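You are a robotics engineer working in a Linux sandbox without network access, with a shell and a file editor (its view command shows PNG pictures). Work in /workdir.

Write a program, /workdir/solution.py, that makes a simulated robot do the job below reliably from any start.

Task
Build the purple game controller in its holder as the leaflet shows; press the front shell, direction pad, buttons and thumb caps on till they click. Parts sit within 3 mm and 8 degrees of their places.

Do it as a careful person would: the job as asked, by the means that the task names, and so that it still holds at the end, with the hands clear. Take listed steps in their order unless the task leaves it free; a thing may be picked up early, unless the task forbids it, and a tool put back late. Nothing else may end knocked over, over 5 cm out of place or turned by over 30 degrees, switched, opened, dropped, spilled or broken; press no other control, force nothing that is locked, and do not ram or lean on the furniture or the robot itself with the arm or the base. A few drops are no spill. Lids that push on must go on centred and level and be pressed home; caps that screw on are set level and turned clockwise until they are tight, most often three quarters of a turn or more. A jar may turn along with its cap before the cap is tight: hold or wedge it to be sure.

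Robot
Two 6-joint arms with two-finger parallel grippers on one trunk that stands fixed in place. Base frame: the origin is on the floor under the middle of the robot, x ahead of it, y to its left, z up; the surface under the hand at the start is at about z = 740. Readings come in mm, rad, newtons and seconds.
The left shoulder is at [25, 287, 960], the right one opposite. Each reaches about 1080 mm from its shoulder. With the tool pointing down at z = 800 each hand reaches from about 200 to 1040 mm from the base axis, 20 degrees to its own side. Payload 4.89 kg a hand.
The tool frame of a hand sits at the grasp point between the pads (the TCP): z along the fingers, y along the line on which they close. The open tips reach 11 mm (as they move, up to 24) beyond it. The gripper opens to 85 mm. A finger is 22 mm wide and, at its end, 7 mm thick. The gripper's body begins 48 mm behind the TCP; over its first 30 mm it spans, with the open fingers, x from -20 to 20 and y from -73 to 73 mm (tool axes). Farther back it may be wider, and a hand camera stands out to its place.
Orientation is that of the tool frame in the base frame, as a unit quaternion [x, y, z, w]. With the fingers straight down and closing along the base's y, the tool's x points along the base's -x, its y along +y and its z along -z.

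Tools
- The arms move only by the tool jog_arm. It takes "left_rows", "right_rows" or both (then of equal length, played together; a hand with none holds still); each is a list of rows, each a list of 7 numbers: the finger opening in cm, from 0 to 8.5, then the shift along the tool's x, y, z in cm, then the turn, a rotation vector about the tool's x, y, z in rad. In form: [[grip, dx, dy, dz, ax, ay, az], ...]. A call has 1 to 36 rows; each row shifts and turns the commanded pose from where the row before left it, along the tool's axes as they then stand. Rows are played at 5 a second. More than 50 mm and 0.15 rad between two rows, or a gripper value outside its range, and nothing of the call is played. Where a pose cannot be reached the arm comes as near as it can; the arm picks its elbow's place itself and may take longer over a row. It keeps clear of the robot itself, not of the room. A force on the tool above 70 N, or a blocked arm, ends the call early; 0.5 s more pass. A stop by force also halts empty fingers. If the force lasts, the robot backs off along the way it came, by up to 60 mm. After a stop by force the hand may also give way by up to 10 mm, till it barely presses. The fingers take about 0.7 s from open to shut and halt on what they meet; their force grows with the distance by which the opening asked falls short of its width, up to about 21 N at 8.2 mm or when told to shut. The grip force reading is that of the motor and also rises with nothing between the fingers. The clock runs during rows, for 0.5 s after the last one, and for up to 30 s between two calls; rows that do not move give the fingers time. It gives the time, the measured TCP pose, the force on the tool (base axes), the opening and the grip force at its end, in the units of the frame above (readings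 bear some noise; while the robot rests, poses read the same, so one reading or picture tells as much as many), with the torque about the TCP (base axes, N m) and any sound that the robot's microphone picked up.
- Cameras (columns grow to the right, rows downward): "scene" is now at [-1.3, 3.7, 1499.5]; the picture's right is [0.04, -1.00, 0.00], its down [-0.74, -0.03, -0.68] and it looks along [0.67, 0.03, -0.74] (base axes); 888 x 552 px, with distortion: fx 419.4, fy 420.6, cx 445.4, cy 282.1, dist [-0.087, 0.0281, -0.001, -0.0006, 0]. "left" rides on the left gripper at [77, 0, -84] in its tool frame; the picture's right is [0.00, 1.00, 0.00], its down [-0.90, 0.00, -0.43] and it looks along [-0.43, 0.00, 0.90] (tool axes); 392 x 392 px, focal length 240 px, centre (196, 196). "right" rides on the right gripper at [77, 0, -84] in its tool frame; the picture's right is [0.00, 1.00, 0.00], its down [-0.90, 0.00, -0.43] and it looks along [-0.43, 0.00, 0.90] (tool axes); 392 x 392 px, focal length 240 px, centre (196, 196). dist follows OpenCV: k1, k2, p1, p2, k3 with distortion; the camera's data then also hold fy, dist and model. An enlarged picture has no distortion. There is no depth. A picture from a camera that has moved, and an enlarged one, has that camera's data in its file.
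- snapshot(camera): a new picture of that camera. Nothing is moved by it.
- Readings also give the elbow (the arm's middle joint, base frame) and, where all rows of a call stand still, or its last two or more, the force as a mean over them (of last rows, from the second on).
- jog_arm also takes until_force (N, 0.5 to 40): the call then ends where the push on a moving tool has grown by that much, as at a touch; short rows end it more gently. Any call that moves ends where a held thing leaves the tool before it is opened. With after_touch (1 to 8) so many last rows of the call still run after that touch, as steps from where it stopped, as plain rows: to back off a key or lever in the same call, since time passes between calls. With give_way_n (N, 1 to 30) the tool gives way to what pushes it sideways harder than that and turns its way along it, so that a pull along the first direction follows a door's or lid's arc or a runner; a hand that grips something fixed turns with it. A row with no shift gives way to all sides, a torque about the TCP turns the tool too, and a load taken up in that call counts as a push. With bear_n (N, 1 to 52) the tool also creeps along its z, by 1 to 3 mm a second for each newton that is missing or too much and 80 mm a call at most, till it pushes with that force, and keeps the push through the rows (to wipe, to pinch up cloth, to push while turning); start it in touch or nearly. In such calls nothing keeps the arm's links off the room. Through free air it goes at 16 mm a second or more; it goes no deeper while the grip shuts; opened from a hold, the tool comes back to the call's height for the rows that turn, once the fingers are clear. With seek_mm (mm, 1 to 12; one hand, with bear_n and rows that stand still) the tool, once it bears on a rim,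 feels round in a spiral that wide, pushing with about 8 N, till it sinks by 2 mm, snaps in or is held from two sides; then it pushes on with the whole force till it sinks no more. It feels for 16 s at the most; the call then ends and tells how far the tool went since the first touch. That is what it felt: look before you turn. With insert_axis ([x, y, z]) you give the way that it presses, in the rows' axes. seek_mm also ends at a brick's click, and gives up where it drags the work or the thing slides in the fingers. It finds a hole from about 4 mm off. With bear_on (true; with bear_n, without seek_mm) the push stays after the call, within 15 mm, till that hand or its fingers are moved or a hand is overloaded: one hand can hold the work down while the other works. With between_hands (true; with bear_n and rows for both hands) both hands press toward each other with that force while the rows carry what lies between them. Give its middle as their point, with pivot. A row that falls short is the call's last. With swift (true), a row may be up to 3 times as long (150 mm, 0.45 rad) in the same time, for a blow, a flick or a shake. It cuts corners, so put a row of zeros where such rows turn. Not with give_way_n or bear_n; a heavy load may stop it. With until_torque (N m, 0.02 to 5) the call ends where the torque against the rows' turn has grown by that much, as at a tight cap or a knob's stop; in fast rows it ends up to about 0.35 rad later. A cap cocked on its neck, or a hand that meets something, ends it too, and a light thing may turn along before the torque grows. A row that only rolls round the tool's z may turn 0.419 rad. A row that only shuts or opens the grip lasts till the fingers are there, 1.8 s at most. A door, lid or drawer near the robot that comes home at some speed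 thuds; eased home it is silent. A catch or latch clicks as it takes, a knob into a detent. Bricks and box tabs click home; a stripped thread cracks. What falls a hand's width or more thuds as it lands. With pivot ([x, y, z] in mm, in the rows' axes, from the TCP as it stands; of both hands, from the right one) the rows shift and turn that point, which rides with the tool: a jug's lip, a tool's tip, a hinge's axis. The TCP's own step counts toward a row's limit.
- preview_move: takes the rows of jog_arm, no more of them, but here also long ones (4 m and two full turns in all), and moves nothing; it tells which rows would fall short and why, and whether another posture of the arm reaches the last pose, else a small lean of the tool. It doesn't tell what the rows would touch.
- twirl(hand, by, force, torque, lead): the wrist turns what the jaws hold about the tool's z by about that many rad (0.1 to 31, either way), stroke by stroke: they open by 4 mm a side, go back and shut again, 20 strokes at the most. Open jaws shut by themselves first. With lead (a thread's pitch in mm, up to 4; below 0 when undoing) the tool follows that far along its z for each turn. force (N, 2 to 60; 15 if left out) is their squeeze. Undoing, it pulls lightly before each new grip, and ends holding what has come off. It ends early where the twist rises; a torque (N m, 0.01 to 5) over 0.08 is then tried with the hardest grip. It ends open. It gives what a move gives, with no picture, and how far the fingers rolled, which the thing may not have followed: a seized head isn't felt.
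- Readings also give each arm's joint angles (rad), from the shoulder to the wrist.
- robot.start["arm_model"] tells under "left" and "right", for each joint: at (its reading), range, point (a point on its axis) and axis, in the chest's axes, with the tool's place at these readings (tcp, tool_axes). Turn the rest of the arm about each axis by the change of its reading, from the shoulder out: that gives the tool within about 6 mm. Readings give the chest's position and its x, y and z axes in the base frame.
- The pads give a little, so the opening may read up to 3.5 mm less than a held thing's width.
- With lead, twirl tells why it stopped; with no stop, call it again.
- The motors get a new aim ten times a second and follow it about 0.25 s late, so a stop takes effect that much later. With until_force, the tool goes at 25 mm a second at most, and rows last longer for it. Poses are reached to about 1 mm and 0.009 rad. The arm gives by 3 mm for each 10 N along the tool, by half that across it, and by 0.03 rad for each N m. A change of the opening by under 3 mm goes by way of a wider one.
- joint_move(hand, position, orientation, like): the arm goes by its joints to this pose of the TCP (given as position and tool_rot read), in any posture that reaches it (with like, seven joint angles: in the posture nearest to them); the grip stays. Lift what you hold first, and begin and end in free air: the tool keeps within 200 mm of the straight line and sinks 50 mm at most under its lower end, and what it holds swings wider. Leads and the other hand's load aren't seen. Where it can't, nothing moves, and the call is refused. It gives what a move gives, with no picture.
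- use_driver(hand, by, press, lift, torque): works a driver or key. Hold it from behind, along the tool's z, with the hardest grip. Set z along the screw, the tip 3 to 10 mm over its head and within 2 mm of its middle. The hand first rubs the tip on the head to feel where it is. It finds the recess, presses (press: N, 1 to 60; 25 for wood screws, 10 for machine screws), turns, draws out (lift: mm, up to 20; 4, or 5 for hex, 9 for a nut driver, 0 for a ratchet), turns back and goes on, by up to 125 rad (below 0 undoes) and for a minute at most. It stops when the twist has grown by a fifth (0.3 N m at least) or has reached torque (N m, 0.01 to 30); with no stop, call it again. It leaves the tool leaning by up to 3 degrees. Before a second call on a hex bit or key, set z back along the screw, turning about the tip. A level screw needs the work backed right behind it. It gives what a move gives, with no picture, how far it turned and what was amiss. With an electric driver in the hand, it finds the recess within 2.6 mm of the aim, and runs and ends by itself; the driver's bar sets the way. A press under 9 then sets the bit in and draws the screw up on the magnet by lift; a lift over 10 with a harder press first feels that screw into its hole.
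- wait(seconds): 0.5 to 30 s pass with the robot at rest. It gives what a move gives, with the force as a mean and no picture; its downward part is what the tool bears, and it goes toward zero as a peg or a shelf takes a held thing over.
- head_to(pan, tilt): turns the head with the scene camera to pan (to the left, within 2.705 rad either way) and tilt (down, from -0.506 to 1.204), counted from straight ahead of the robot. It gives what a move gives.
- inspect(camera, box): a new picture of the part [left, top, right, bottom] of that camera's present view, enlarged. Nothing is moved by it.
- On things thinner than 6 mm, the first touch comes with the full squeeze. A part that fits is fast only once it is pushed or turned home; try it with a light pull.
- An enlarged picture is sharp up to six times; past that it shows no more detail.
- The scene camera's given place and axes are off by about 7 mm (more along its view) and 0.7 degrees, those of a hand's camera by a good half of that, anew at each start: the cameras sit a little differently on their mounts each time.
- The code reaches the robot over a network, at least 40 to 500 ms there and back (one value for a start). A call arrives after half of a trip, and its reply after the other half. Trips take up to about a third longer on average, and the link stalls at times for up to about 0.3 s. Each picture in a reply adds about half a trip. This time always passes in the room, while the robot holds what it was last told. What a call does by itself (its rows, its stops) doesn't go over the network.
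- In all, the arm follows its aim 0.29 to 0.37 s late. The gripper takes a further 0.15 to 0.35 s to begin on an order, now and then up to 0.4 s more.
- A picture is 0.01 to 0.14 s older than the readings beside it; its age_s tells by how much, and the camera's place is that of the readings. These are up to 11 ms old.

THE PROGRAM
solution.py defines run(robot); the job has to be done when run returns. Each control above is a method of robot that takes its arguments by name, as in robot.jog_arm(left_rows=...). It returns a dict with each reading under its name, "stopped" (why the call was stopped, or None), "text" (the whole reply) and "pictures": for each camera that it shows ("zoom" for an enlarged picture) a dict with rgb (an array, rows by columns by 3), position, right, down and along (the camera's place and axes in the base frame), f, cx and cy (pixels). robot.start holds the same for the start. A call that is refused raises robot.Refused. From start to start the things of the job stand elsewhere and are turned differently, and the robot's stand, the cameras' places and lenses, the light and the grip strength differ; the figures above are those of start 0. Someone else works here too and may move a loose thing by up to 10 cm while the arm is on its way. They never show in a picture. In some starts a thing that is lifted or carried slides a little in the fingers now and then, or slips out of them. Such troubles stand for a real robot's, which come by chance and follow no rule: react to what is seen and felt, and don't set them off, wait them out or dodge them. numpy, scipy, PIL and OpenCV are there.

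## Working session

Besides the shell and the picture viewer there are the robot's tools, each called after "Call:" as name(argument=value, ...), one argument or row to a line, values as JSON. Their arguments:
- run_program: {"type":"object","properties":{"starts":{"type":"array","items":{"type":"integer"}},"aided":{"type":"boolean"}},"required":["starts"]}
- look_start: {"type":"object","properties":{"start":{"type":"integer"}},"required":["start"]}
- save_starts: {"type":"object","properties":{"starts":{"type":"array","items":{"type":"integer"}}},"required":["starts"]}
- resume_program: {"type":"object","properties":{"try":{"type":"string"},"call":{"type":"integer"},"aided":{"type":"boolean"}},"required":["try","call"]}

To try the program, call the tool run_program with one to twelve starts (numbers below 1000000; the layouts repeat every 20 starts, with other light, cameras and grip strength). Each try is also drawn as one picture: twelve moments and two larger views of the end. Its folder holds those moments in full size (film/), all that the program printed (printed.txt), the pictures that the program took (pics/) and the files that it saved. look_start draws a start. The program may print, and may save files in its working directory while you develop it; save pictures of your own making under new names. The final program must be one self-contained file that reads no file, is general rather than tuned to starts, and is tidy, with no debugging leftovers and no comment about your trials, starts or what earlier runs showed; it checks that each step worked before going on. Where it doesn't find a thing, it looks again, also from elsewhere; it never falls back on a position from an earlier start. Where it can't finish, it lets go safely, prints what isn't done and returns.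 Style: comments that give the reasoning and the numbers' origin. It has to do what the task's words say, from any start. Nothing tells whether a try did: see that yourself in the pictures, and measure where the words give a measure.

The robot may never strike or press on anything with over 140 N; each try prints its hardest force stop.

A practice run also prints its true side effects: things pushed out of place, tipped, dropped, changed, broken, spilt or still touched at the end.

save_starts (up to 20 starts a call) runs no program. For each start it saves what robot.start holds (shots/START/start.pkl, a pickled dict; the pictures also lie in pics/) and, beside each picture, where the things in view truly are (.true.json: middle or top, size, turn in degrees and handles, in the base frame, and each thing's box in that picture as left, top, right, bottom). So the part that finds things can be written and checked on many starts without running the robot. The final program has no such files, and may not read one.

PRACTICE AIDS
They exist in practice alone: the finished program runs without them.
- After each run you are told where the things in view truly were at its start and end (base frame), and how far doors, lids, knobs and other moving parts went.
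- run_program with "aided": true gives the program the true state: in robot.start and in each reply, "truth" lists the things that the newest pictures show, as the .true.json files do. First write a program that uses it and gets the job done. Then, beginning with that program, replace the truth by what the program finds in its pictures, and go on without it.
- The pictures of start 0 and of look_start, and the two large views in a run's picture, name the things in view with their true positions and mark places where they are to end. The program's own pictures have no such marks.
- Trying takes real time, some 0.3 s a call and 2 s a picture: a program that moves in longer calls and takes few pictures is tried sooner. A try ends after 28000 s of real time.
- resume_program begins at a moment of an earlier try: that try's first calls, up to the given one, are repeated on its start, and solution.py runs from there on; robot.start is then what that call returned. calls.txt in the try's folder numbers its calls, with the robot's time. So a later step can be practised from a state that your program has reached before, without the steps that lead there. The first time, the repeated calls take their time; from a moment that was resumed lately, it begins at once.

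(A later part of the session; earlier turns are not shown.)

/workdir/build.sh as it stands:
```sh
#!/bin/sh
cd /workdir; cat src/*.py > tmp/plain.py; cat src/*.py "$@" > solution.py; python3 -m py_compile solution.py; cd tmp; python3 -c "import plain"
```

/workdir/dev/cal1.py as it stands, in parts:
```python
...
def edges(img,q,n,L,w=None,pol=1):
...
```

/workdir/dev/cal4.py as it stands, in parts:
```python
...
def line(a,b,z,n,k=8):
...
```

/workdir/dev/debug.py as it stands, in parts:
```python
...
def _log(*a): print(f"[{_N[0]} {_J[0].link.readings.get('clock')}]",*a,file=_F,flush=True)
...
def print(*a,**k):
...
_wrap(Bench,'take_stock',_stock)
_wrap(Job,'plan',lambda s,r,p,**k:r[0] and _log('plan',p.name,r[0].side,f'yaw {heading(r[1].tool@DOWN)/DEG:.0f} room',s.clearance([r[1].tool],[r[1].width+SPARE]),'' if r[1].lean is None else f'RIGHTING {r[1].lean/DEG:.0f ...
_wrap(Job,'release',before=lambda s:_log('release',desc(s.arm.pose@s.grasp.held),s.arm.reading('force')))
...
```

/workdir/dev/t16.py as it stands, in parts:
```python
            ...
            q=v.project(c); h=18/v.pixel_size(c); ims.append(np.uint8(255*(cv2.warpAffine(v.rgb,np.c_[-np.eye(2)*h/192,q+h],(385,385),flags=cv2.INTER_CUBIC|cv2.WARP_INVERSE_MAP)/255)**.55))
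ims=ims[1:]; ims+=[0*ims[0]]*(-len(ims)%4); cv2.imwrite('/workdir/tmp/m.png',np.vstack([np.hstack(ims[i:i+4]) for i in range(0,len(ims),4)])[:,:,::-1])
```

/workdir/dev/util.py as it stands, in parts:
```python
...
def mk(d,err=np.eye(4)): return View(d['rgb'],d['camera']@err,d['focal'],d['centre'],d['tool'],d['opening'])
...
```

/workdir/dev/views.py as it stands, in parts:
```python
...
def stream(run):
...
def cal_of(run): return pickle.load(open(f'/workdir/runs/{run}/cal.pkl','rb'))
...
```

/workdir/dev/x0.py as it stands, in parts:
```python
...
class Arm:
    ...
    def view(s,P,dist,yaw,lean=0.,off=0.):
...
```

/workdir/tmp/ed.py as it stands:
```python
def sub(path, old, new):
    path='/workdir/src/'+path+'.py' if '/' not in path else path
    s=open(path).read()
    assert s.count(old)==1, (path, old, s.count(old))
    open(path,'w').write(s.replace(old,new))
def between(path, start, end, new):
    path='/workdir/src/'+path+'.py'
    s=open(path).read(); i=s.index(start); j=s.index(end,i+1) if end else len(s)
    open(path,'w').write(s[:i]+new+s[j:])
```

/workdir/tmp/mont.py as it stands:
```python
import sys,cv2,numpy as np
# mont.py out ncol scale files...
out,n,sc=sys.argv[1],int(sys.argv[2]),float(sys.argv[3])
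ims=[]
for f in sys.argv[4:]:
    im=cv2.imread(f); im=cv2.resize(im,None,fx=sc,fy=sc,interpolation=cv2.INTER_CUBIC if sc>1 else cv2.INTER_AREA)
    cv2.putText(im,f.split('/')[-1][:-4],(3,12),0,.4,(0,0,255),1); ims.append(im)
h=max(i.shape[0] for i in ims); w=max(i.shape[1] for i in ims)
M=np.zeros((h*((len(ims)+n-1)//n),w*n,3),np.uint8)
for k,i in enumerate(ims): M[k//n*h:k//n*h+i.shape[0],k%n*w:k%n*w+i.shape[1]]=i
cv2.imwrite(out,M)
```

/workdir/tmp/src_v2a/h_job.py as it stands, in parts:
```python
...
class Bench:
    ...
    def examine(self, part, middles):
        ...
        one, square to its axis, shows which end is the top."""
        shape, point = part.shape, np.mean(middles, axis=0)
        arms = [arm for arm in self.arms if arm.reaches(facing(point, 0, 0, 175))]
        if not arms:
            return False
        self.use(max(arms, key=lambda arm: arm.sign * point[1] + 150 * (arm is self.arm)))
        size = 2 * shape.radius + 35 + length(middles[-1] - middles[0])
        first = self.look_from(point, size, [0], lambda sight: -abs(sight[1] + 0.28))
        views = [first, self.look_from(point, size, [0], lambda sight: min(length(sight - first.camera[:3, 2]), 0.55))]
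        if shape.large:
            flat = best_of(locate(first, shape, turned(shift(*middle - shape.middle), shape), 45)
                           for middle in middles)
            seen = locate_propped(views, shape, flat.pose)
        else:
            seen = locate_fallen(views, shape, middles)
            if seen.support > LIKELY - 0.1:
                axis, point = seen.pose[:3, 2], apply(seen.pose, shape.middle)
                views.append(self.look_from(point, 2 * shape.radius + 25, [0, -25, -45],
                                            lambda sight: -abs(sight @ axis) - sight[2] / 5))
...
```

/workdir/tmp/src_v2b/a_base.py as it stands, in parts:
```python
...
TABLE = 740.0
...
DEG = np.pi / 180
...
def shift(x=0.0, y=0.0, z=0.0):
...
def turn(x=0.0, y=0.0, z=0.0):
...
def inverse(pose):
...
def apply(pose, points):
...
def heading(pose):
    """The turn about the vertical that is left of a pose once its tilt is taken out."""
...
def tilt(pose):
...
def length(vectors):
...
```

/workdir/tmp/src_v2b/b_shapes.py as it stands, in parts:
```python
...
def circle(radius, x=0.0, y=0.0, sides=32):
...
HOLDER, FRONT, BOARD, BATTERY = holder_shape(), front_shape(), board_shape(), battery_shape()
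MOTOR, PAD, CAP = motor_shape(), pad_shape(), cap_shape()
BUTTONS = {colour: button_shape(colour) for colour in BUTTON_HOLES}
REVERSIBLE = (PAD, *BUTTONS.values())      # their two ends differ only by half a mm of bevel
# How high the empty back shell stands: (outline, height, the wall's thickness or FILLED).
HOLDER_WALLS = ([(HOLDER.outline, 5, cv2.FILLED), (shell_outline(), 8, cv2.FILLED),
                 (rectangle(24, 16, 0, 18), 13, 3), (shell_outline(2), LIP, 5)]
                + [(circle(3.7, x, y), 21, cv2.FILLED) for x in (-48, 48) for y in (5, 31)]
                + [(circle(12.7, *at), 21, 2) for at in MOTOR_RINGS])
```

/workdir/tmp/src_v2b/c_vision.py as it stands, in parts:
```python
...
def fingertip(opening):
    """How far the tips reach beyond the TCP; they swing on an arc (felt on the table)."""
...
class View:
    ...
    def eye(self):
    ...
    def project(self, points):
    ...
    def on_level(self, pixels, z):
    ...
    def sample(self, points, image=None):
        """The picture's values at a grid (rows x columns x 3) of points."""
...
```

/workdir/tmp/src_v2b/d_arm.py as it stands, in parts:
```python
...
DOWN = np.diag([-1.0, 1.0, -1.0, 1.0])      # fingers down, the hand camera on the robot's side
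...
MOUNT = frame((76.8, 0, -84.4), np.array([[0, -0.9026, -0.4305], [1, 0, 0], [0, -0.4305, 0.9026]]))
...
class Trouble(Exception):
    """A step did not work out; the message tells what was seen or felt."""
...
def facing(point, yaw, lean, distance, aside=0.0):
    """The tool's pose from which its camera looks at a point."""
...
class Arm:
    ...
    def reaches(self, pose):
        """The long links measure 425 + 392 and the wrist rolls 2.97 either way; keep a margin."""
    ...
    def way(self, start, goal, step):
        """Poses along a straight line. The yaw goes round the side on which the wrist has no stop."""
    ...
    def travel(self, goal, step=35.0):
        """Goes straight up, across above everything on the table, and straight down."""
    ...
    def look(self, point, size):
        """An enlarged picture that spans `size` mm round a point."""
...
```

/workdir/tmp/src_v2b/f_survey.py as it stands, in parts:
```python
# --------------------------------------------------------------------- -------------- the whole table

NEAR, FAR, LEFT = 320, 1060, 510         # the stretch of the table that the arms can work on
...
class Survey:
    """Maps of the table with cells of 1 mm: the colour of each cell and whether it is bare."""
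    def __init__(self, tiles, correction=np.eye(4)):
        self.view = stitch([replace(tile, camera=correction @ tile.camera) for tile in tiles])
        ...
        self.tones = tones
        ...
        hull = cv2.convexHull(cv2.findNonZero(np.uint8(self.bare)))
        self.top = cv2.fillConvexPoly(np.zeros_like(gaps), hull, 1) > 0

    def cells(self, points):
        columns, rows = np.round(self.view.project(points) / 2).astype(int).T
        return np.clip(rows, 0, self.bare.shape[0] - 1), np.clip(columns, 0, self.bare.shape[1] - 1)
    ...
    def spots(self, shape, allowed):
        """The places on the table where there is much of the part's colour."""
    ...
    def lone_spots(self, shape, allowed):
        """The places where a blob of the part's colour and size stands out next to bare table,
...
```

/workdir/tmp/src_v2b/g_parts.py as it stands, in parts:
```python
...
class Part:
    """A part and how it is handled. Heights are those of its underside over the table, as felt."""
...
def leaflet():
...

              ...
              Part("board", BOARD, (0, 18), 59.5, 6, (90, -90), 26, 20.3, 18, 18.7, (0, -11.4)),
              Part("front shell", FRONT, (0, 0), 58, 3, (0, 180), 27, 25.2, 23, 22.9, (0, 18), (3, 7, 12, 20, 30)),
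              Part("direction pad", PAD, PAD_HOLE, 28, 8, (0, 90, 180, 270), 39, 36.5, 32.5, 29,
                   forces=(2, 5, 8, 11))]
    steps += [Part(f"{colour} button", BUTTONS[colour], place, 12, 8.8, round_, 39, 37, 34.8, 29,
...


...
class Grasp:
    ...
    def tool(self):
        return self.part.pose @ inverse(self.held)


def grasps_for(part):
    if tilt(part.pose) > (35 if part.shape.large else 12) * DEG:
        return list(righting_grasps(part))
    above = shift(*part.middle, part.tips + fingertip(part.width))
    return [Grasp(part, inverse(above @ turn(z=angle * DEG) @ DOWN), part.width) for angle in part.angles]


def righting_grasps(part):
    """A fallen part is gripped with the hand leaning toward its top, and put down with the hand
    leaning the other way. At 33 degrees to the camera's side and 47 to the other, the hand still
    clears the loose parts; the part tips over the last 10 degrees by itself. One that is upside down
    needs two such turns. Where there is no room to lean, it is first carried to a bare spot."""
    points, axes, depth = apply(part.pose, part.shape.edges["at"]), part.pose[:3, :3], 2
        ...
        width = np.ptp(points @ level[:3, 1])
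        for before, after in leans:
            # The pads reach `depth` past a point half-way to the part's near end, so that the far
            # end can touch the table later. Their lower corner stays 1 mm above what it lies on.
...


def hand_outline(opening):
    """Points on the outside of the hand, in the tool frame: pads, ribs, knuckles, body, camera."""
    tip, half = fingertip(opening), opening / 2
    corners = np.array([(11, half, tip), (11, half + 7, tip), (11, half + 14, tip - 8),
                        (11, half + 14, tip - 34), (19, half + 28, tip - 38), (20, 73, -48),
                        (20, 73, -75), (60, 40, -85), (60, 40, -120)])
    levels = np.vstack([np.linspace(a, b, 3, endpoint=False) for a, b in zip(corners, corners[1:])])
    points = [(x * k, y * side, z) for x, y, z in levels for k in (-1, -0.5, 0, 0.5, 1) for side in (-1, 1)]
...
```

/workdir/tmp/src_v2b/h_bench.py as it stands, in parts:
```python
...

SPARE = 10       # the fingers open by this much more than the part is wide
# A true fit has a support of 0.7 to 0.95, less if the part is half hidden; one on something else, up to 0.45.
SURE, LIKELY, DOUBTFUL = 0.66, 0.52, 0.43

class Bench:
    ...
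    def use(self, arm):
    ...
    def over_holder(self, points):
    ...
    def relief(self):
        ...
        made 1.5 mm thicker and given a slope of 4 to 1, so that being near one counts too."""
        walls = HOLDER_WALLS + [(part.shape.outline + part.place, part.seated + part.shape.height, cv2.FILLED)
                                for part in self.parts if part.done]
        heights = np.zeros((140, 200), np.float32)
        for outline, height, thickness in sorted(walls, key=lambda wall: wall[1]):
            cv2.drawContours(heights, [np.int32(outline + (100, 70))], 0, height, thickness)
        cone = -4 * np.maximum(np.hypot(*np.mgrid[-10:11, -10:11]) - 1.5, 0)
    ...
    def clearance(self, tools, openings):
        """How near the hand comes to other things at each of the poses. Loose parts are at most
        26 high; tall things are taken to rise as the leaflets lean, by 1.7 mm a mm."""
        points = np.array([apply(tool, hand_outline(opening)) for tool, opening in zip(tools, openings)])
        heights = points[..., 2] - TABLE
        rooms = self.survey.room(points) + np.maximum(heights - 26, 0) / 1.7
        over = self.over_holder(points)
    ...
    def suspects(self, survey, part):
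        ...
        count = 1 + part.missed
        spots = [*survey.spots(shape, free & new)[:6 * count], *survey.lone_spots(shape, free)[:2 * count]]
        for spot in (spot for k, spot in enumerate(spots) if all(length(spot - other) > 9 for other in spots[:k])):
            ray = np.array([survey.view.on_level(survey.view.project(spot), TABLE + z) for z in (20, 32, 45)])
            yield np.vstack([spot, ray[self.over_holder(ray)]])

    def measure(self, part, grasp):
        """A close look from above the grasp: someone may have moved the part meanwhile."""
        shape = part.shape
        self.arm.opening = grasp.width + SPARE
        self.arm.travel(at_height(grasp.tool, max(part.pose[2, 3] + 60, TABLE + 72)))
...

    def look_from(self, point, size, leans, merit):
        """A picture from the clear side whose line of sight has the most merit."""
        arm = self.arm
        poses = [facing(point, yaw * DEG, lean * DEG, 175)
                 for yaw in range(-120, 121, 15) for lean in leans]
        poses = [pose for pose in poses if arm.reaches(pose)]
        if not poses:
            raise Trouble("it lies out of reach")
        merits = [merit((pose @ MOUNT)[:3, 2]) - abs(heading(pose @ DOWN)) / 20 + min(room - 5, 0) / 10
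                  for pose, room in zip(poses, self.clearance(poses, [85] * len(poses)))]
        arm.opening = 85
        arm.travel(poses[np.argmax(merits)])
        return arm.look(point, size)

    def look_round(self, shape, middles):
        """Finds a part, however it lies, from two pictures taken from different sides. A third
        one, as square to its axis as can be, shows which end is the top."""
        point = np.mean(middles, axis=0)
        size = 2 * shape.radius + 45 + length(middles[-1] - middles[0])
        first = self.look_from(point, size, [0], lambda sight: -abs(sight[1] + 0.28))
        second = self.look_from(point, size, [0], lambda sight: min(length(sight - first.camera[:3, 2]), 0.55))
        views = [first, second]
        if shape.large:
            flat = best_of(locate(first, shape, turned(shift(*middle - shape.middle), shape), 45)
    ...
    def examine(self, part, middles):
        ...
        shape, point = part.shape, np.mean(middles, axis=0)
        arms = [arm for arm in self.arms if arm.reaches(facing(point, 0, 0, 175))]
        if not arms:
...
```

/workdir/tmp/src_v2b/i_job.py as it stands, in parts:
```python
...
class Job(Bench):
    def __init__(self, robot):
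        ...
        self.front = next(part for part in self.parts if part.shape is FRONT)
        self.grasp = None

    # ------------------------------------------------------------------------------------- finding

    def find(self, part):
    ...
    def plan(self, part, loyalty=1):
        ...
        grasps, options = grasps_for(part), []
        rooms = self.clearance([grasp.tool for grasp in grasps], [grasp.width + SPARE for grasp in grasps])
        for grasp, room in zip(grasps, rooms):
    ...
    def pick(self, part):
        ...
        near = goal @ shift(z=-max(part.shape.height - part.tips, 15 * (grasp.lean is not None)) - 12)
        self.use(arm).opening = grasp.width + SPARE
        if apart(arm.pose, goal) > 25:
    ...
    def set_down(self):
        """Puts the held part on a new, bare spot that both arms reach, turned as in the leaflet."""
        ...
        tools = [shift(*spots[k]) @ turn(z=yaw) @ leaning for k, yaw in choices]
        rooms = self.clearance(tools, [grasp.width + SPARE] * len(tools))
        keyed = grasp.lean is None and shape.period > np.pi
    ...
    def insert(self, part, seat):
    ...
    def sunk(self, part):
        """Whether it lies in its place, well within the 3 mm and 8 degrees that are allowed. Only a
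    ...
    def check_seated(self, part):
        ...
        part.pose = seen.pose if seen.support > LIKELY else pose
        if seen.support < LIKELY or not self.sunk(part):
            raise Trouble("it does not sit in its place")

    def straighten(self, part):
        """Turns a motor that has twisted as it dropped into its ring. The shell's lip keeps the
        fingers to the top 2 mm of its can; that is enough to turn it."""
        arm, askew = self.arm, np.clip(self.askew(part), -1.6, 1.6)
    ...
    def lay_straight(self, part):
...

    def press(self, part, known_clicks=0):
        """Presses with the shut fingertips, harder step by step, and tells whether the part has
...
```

```bash
cd /workdir/dev; python3 - <<'E'
from views import *
S=stream('024_start78'); cal=cal_of('024_start78'); H=cal['holder']
ks=sorted(S)[:14]; print(ks)
ims=[]
for n in ks[9:14]:
    d=S[n]; v=mk(d,cal['err'][0]); print(n,apply(inverse(H),v.eye).round(0))
    xs,ys=np.meshgrid(np.arange(-110,110,.25),np.arange(80,-75,-.25))
    P=apply(H,np.dstack([xs,ys,np.full(xs.shape,16.)]))
    im=v.sample(P).astype('u1').copy()
    for x in range(-100,101,20): cv2.line(im,(int((x+110)*4),0),(int((x+110)*4),12),(255,0,0)); cv2.putText(im,str(x),(int((x+110)*4)-10,24),0,.4,(255,0,0))
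    for y in range(-60,81,20): cv2.line(im,(0,int((80-y)*4)),(12,int((80-y)*4)),(255,0,0)); cv2.putText(im,str(y),(14,int((80-y)*4)+4),0,.4,(255,0,0))
    ims.append(im)
cv2.imwrite('/workdir/tmp/m.png',np.vstack([np.hstack([ims[1],ims[2]]),np.hstack([ims[0],ims[4]])])[:,:,::-1])
E
grep -n -E "direction pad|STOP" /workdir/runs/024_start78/log.txt | cut -c1-170 | sed -n 1,60p
```

```text
[15, 16, 17, 19, 21, 23, 25, 28, 29, 30, 32, 34, 36, 38]
30 [-37. -36. 367.]
32 [-78.  53. 220.]
34 [ -5. -30. 227.]
36 [ 30. -56. 151.]
38 [ 95.   9. 219.]
3:[38 51.1] stock {'left motor': (891, 211), 'right motor': (869, 331), 'battery': (874, 36), 'board': (681, -136), 'front shell': (846, -112), 'direction pad': (583, 119
32:[99 138.6] stock {'battery': None, 'board': (681, -136), 'front shell': (846, -112), 'direction pad': (583, 119), 'white button': (657, 198), 'yellow button': (604, 60
53:[152 216.9] stock {'board': (709, -50), 'front shell': (846, -112), 'direction pad': (583, 119), 'white button': (657, 198), 'yellow button': (604, 60), 'pink button':
72:[198 285.8] stock {'front shell': (816, -53), 'direction pad': (583, 119), 'white button': (657, 198), 'yellow button': (604, 60), 'pink button': (654, 162), 'teal but
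86:[226 338.9] plan direction pad left yaw 57 room [4.] 
88:[229 347.1] plan direction pad left yaw 57 room [8.2] 
89:[233 353.3] >>> direction pad: the fingers stand at 15.6 mm, not at its 28.0 mm
90:[235 356.8] plan direction pad left yaw -33 room [3.2] 
92:[248 363.6] stock {'direction pad': (508, 130), 'white button': (657, 198), 'yellow button': (604, 60), 'pink button': (654, 162), 'teal button': (682, -5), 'orange bu
94:[249 363.6] plan direction pad left yaw 75 room [7.2] 
96:[251 372.2] plan direction pad left yaw -15 room [14.53] 
98:[259 388.2] >>> direction pad: INJECTED slip at row 10/14
99:[271 395.2] stock {'direction pad': (644, -66), 'white button': (657, 198), 'yellow button': (604, 60), 'pink button': (654, 162), 'teal button': (682, -5), 'orange bu
104:[282 422.8] plan direction pad left yaw -5 room [-22.61] 
105:[285 428.3] STOP stopped in row 2 (left hand): the force on the tool changed by as much [691.4 142.8 801.3]
106:[285 428.3] >>> direction pad: the hand met something on its way
109:[293 442.1] plan direction pad left yaw 85 room [-22.51] 
110:[296 450.2] STOP stopped in row 5 (left hand): the force on the tool changed by as much [691.2 138.5 782.8]
111:[296 450.2] >>> direction pad: the hand met something on its way
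114:[304 466.7] plan direction pad left yaw -5 room [-22.68] 
115:[307 472.2] STOP stopped in row 3 (left hand): the force on the tool changed by as much [691.5 139.5 801.1]
116:[307 472.2] >>> direction pad: the hand met something on its way
119:[315 486.4] plan direction pad left yaw 85 room [-22.72] 
120:[318 494.3] STOP stopped in row 5 (left hand): the force on the tool changed by as much [690.7 139.7 783.8]
121:[318 494.3] >>> direction pad: the hand met something on its way
124:[326 510.6] plan direction pad left yaw -5 room [-22.52] 
125:[329 516.2] STOP stopped in row 2 (left hand): the force on the tool changed by as much [690.2 140.9 801.1]
126:[329 516.2] >>> direction pad: the hand met something on its way
129:[337 530.8] plan direction pad left yaw 85 room [-22.66] 
130:[340 538.8] STOP stopped in row 5 (left hand): the force on the tool changed by as much [690.6 139.4 782.8]
131:[340 538.8] >>> direction pad: the hand met something on its way
134:[348 555.0] plan direction pad left yaw -5 room [-22.68] 
135:[351 560.6] STOP stopped in row 2 (left hand): the force on the tool changed by as much [691.3 140.4 801. ]
136:[351 560.6] >>> direction pad: the hand met something on its way
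139:[359 574.7] plan direction pad left yaw 85 room [-22.75] 
140:[362 582.3] STOP stopped in row 3 (left hand): the force on the tool changed by as much [692.3 141.1 796. ]
141:[362 582.3] >>> direction pad: the hand met something on its way
144:[370 598.2] plan direction pad left yaw -5 room [-22.51] 
145:[373 603.7] STOP stopped in row 2 (left hand): the force on the tool changed by as much [691.6 142.7 801.2]
146:[373 603.7] >>> direction pad: the hand met something on its way
149:[381 617.8] plan direction pad left yaw 85 room [-22.94] 
159:[404 656.3] >>> direction pad: done
218:[540 863.0] STOP stopped in row 7 (left hand): the force on the tool changed by as much [603.3  99.9 766.5]
```

View /workdir/tmp/m.png

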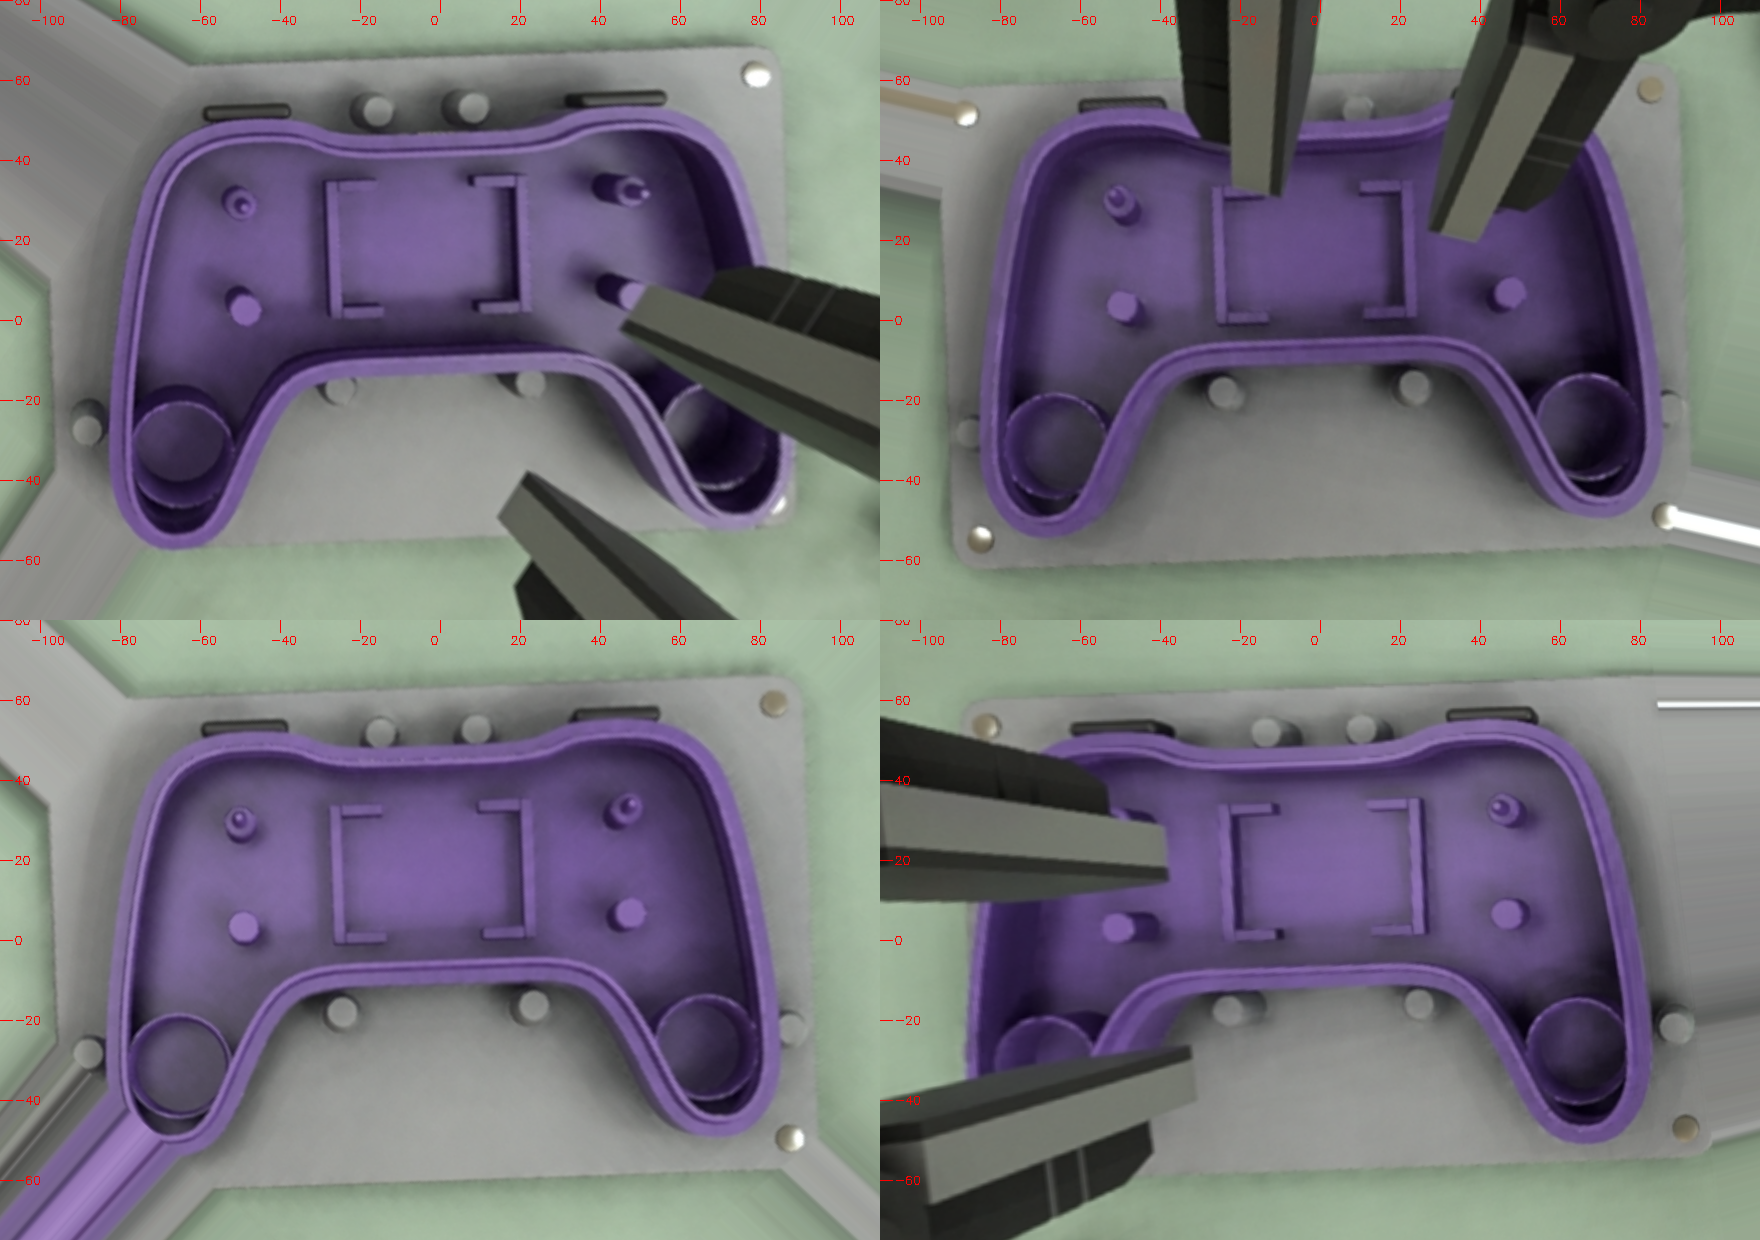

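```bash
cd /workdir; ls runs/024_start78 | grep -E "^o(27|28|29|37|38)"; python3 tmp/mont.py tmp/m.png 3 1 runs/024_start78/o28*examine* runs/024_start78/o29*examine* runs/024_start78/o38*; sed -n 99,104p runs/024_start78/log.txt | cut -c1-150;  sed -n 84,97p runs/024_start78/log.txt | cut -c1-150
```

```text
o271_survey.jpg
o276_examine_locate_fallen.jpg
o280_examine_locate_fallen.jpg
o282_examine_either_end_up.jpg
o291_examine_locate_fallen.jpg
o293_examine_either_end_up.jpg
o370_examine_either_end_up.jpg
o379_examine_locate_fallen.jpg
o381_examine_either_end_up.jpg
o387_check_grasp3_fit.jpg
[271 395.2] stock {'direction pad': (644, -66), 'white button': (657, 198), 'yellow button': (604, 60), 'pink button': (654, 162), 'teal button': (682
[272 395.2] TRUTH survey [([691.0, 141.0, 752.0], -95.0, 0)]
[276 408.8] examine locate_fallen 0.43 [636.37 -61.88 744.69] yaw 74.2 tilt 63.1
[280 417.9] examine locate_fallen 0.80 [690.94 141.36 744.84] yaw -4.7 tilt 0.8
[282 422.8] examine either_end_up 0.82 [690.84 141.11 745.09] yaw -4.9 tilt 0.3
[282 422.8] plan direction pad left yaw -5 room [-22.61] 
[225 337.4] bear 7 [-0.15 12.13 38.87] yaw 179.8 tilt 0.3 [-0.6  0.   5.4]
[226 338.9] >>> front shell: done
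[226 338.9] plan direction pad left yaw 57 room [4.] 
[229 347.1] measure locate 0.91 [583.31 119.95 740.  ] yaw -32.7 tilt 0.0
[229 347.1] plan direction pad left yaw 57 room [8.2] 
[233 353.3] >>> direction pad: the fingers stand at 15.6 mm, not at its 28.0 mm
[235 356.8] plan direction pad left yaw -33 room [3.2] 
[237 360.2] measure locate 0.11 [581.39  96.8  740.  ] yaw 57.9 tilt 0.0
[248 363.6] stock {'direction pad': (508, 130), 'white button': (657, 198), 'yellow button': (604, 60), 'pink button': (654, 162), 'teal button': (682
[249 363.6] TRUTH survey [([509.0, 132.0, 747.0], -106.0, 0)]
[249 363.6] plan direction pad left yaw 75 room [7.2] 
[251 372.2] measure locate 0.84 [508.98 132.03 740.  ] yaw -15.4 tilt 0.0
[251 372.2] plan direction pad left yaw -15 room [14.53] 
[256 380.5] check_grasp3 fit 0.75 d(tool) [ 0.42  0.11 -0.  ] [-0.   0.   0.1]
```

View /workdir/tmp/m.png

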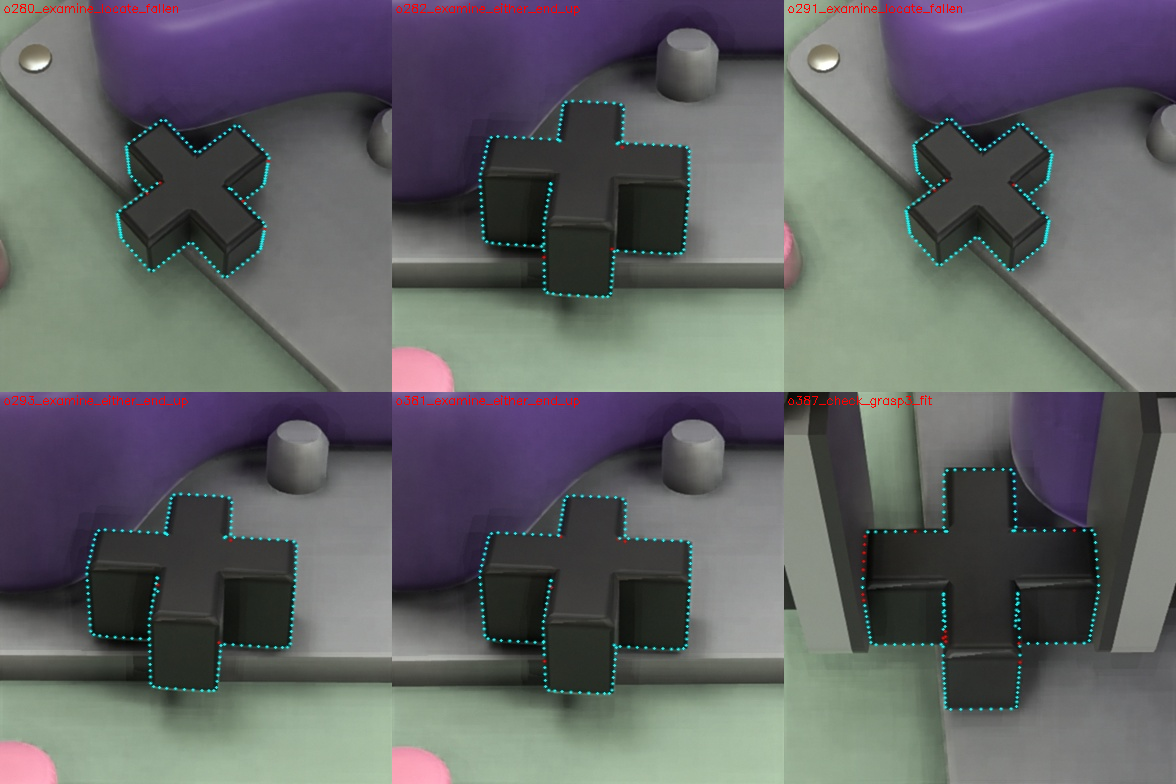

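```bash
cd /workdir; python3 - <<'E'
import sys; sys.path.insert(0,'tmp')
from ed import *
sub('f_survey','# --------------------------------------------------------------------- -------------- the whole table','# ---------------------------------------------------------------------------------- the whole table')
sub('f_survey','''        self.top = cv2.fillConvexPoly(np.zeros_like(gaps), hull, 1) > 0
''','''        self.top = cv2.fillConvexPoly(np.zeros_like(gaps), hull, 1) > 0
        # The leaflets take up over half of the table's width; this is the x at which they stand.
        self.back = FAR - np.percentile(self.bare.argmax(0)[self.bare.any(0)], 70)
''')
sub('g_parts','''        return self.part.pose @ inverse(self.held)

''','''        return self.part.pose @ inverse(self.held)

    @property
    def opening(self):
        """5 mm to spare on each side, or half of that once the fingers have been in the way."""
        return self.width + (5 if self.part.blocked else 10)

''')
between('g_parts','def grasps_for(part):','def righting_grasps','''def grasps_for(part):
    """The usual grasps of an upright part; the others if it has fallen over or was hard to get at."""
    fallen = tilt(part.pose) > (35 if part.shape.large else 12) * DEG
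    if not fallen:
        above = shift(*part.middle, part.tips + fingertip(part.width))
        for angle in part.angles:
            yield Grasp(part, inverse(above @ turn(z=angle * DEG) @ DOWN), part.width)
    if fallen or part.blocked and not part.shape.large:
        yield from righting_grasps(part)


''')
sub('g_parts','''        for before, after in leans:
''','''        for before, after in np.unique(leans, axis=0):
''')
between('g_parts','def hand_outline','    levels =','''def hand_outline(opening):
    """Points on the outside of the hand, in the tool frame: pads, ribs, knuckles, body, wrist, camera."""
    tip, half = fingertip(opening), opening / 2
    corners = np.array([(11, half, tip), (11, half + 7, tip), (11, half + 14, tip - 8),
                        (11, half + 14, tip - 34), (19, half + 28, tip - 38), (20, 73, -48),
                        (20, 73, -75), (60, 40, -85), (60, 40, -120), (50, 50, -380)])
''')
sub('b_shapes','''                + [(circle(3.7, x, y), 21, cv2.FILLED) for x in (-48, 48) for y in (5, 31)]
''','''                + [(circle(4, side * x, y), top, cv2.FILLED) for side in (-1, 1) for x, y, top in
                   ((48, 5, 21), (48, 31, 21), (24, -17, 17), (12, 52.5, 17), (88, -25, 17))]
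''')
sub('b_shapes',"# How high the empty back shell stands: (outline, height, the wall's thickness or FILLED).","# Plate, floor, battery bay, rim, posts, pegs and motor rings: (outline, height, wall thickness).")
sub('h_bench','''SPARE = 10       # the fingers open by this much more than the part is wide
# A true fit has a support of 0.7 to 0.95, less if the part is half hidden; one on something else, up to 0.45.
''','''STEEP = 1.7      # the leaflets lean back by 30 degrees, so they rise by this much for each mm
# A true fit has a support of 0.7 to 0.95, less if the part is half hidden; a false one, up to 0.45.
''')
sub('h_bench','''        """How near the hand comes to other things at each of the poses. Loose parts are at most
        26 high; tall things are taken to rise as the leaflets lean, by 1.7 mm a mm."""''','''        """How near the hand comes to other things at each of the poses. Loose parts are at most
        26 high; taller things are taken to rise as the leaflets do."""''')
sub('h_bench','np.maximum(heights - 26, 0) / 1.7','np.maximum(heights - 26, 0) / STEEP')
sub('h_bench','grasp.width + SPARE','grasp.opening')
between('h_bench','    def look_from','    def look_round','''    def look_from(self, point, size, leans, merit):
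        """A picture from the clear side whose line of sight has the most merit. The hand stays 10 mm
        short of the leaflets' plane, if need be by looking from farther away."""
        arm, hand, options = self.arm, hand_outline(85), []
        for yaw, lean, distance in itertools.product(range(-120, 121, 15), leans, (175, 240, 320)):
            pose = facing(point, yaw * DEG, lean * DEG, distance)
            x, _, z = apply(pose, hand).T
            if arm.reaches(pose) and max(x - (z - TABLE) / STEEP) < self.survey.back - 10:
                options.append((pose, merit((pose @ MOUNT)[:3, 2]) - abs(yaw) / 1200 - distance / 400))
        if not options:
            raise Unreachable("no hand can look at it closely")
        poses, merits = zip(*options)
        merits += np.minimum(self.clearance(poses, [85] * len(poses)) - 5, 0) / 10
        arm.opening = 85
        arm.travel(poses[merits.argmax()])
        return arm.look(point, size)

''')
sub('i_job','[grasp.width + SPARE for grasp in grasps]','[grasp.opening for grasp in grasps]')
sub('i_job','self.use(arm).opening = grasp.width + SPARE','self.use(arm).opening = grasp.opening')
sub('i_job','[grasp.width + SPARE] * len(tools)','[grasp.opening] * len(tools)')
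sub('/workdir/dev/debug.py','r[1].width+SPARE','r[1].opening')
E
grep -n SPARE src/*.py dev/slip.py
```

```text
(no output)
```

```bash
cd /workdir; python3 - <<'E'
import sys; sys.path.insert(0,'tmp')
from ed import *
between('h_bench','    def look_from','    def look_round','''    def viewpoints(self, arm, point, leans):
        """The poses from which a hand can look at a point and stay 10 mm short of the leaflets' plane."""
        hand = hand_outline(85)
        for yaw, lean, distance in itertools.product(range(-120, 121, 15), leans, (175, 240, 320)):
            pose = facing(point, yaw * DEG, lean * DEG, distance)
            x, _, z = apply(pose, hand).T
            if arm.reaches(pose) and max(x - (z - TABLE) / STEEP) < self.survey.back - 10:
                yield pose

    def look_from(self, point, size, leans, merit):
        """A picture from the near and clear viewpoint whose line of sight has the most merit."""
        arm, poses = self.arm, list(self.viewpoints(self.arm, point, leans))
        if not poses:
            raise Trouble("it lies out of reach")
        merits = [merit((pose @ MOUNT)[:3, 2]) - length((pose @ MOUNT)[:3, 3] - point) / 400
                  - abs(heading(pose @ DOWN)) / 20 + min(room - 5, 0) / 10
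                  for pose, room in zip(poses, self.clearance(poses, [85] * len(poses)))]
        arm.opening = 85
        arm.travel(poses[np.argmax(merits)])
        return arm.look(point, size)

''')
sub('h_bench','''        second = self.look_from(point, size, [0], lambda sight: min(length(sight - first.camera[:3, 2]), 0.55))
        views = [first, second]
''','''        views = [first, self.look_from(point, size, [0],
                                       lambda sight: min(length(sight - first.camera[:3, 2]), 0.55))]
''')
sub('h_bench','if arm.reaches(facing(point, 0, 0, 175))]','if list(self.viewpoints(arm, point, [0]))]')
sub('h_bench','''        walls = HOLDER_WALLS + [(part.shape.outline + part.place, part.seated + part.shape.height, cv2.FILLED)
                                for part in self.parts if part.done]
        heights = np.zeros((140, 200), np.float32)
        for outline, height, thickness in sorted(walls, key=lambda wall: wall[1]):
''','''        fitted = [(part.shape.outline + part.place, part.seated + part.shape.height, cv2.FILLED)
                  for part in self.parts if part.done]
        heights = np.zeros((140, 200), np.float32)
        for outline, height, thickness in sorted(HOLDER_WALLS + fitted, key=lambda wall: wall[1]):
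''')
sub('h_bench','''        spots = [*survey.spots(shape, free & new)[:6 * count], *survey.lone_spots(shape, free)[:2 * count]]
        for spot in (spot for k, spot in enumerate(spots) if all(length(spot - other) > 9 for other in spots[:k])):
            ray = np.array([survey.view.on_level(survey.view.project(spot), TABLE + z) for z in (20, 32, 45)])
            yield np.vstack([spot, ray[self.over_holder(ray)]])
''','''        spots = [*survey.spots(shape, free & new)[:6 * count],
                 *survey.lone_spots(shape, free)[:2 * count]]
        for k, spot in enumerate(spots):
            if all(length(spot - other) > 9 for other in spots[:k]):
                pixel = survey.view.project(spot)
                ray = np.array([survey.view.on_level(pixel, TABLE + z) for z in (20, 32, 45)])
                yield np.vstack([spot, ray[self.over_holder(ray)]])
''')
sub('i_job','''        self.grasp = None

    # ---''','''        self.grasp = None
        self.dropped = False         # something has fallen since the motors were last looked at

    # ---''')
sub('i_job','''            self.grasp = None
            self.link("wait"''','''            self.grasp, self.dropped = None, True
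            self.link("wait"''')
sub('i_job','''    def press(self, part, known_clicks=0):''','''    def check_motors(self):
        """A part that fell may have turned one, and under the front shell that cannot be put right."""
        if self.over_holder(apply(self.front.pose, FRONT.edges["at"])).any():
            self.pick(self.front)
            self.set_down()
        self.dropped = False
        for part in self.parts:
            if part.shape is MOTOR:
                self.lay_straight(part)

    def press(self, part, known_clicks=0):''')
sub('i_job','''not self.sunk(part):
            self.pick(part)
''','''not self.sunk(part):
            if part is self.front and self.dropped:
                self.check_motors()
                return False
            self.pick(part)
''')
sub('g_parts','''              Part("front shell", FRONT, (0, 0), 58, 3, (0, 180), 27, 25.2, 23, 22.9, (0, 18), (3, 7, 12, 20, 30)),
''','''              Part("front shell", FRONT, (0, 0), 58, 3, (0, 180), 27, 25.2, 23, 22.9, (0, 18),
                   forces=(3, 7, 12, 20, 30)),
''')
E
./build.sh; awk 'length>105{print FILENAME": "FNR": "length}' src/*.py
```

```text
src/b_shapes.py: 143: 106
src/c_vision.py: 54: 110
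src/c_vision.py: 97: 107
src/e_calib.py: 12: 106
src/e_calib.py: 23: 106
src/e_calib.py: 25: 108
src/e_calib.py: 65: 107
src/e_calib.py: 68: 107
src/f_survey.py: 42: 111
src/f_survey.py: 43: 107
src/f_survey.py: 66: 109
src/g_parts.py: 119: 106
src/g_parts.py: 125: 108
src/h_bench.py: 143: 106
```

```bash
cd /workdir; cat > dev/faults.py <<'E'


# ---- FAULT INJECTION (practice only): twisted motors, hard presses, blind head camera
_seen=set()
_insert0=Job.insert
def _twisted(self,part,seat):
    if part.shape is MOTOR and part not in _seen:
        _seen.add(part); a=np.random.default_rng().choice([-25,-12,-7,7,12,25]); _log('INJECT twist',a); seat=seat@turn(z=a*DEG)
    return _insert0(self,part,seat)
Job.insert=_twisted
_leaflet0=leaflet
def leaflet():
    steps=_leaflet0(); name=np.random.default_rng().choice(['teal button','direction pad','orange button','right thumb cap'])
    for p in steps:
        if p.name==name: p.forces=(2,30 if 'cap' not in name else 45)
    return steps
_blind=np.random.default_rng().choice([BATTERY,PAD,CAP,MOTOR,BOARD,FRONT,*BUTTONS.values()],2,replace=False)
_peaks0=Survey.peaks
def _peaks(self,score,shape,*a):
    r=_peaks0(self,score,shape,*a)
    return r[:0] if self.view.eye[0]<150 and any(shape is b for b in _blind) else r
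Survey.peaks=_peaks
E
./build.sh dev/debug.py dev/faults.py
```

```text
(no output)
```

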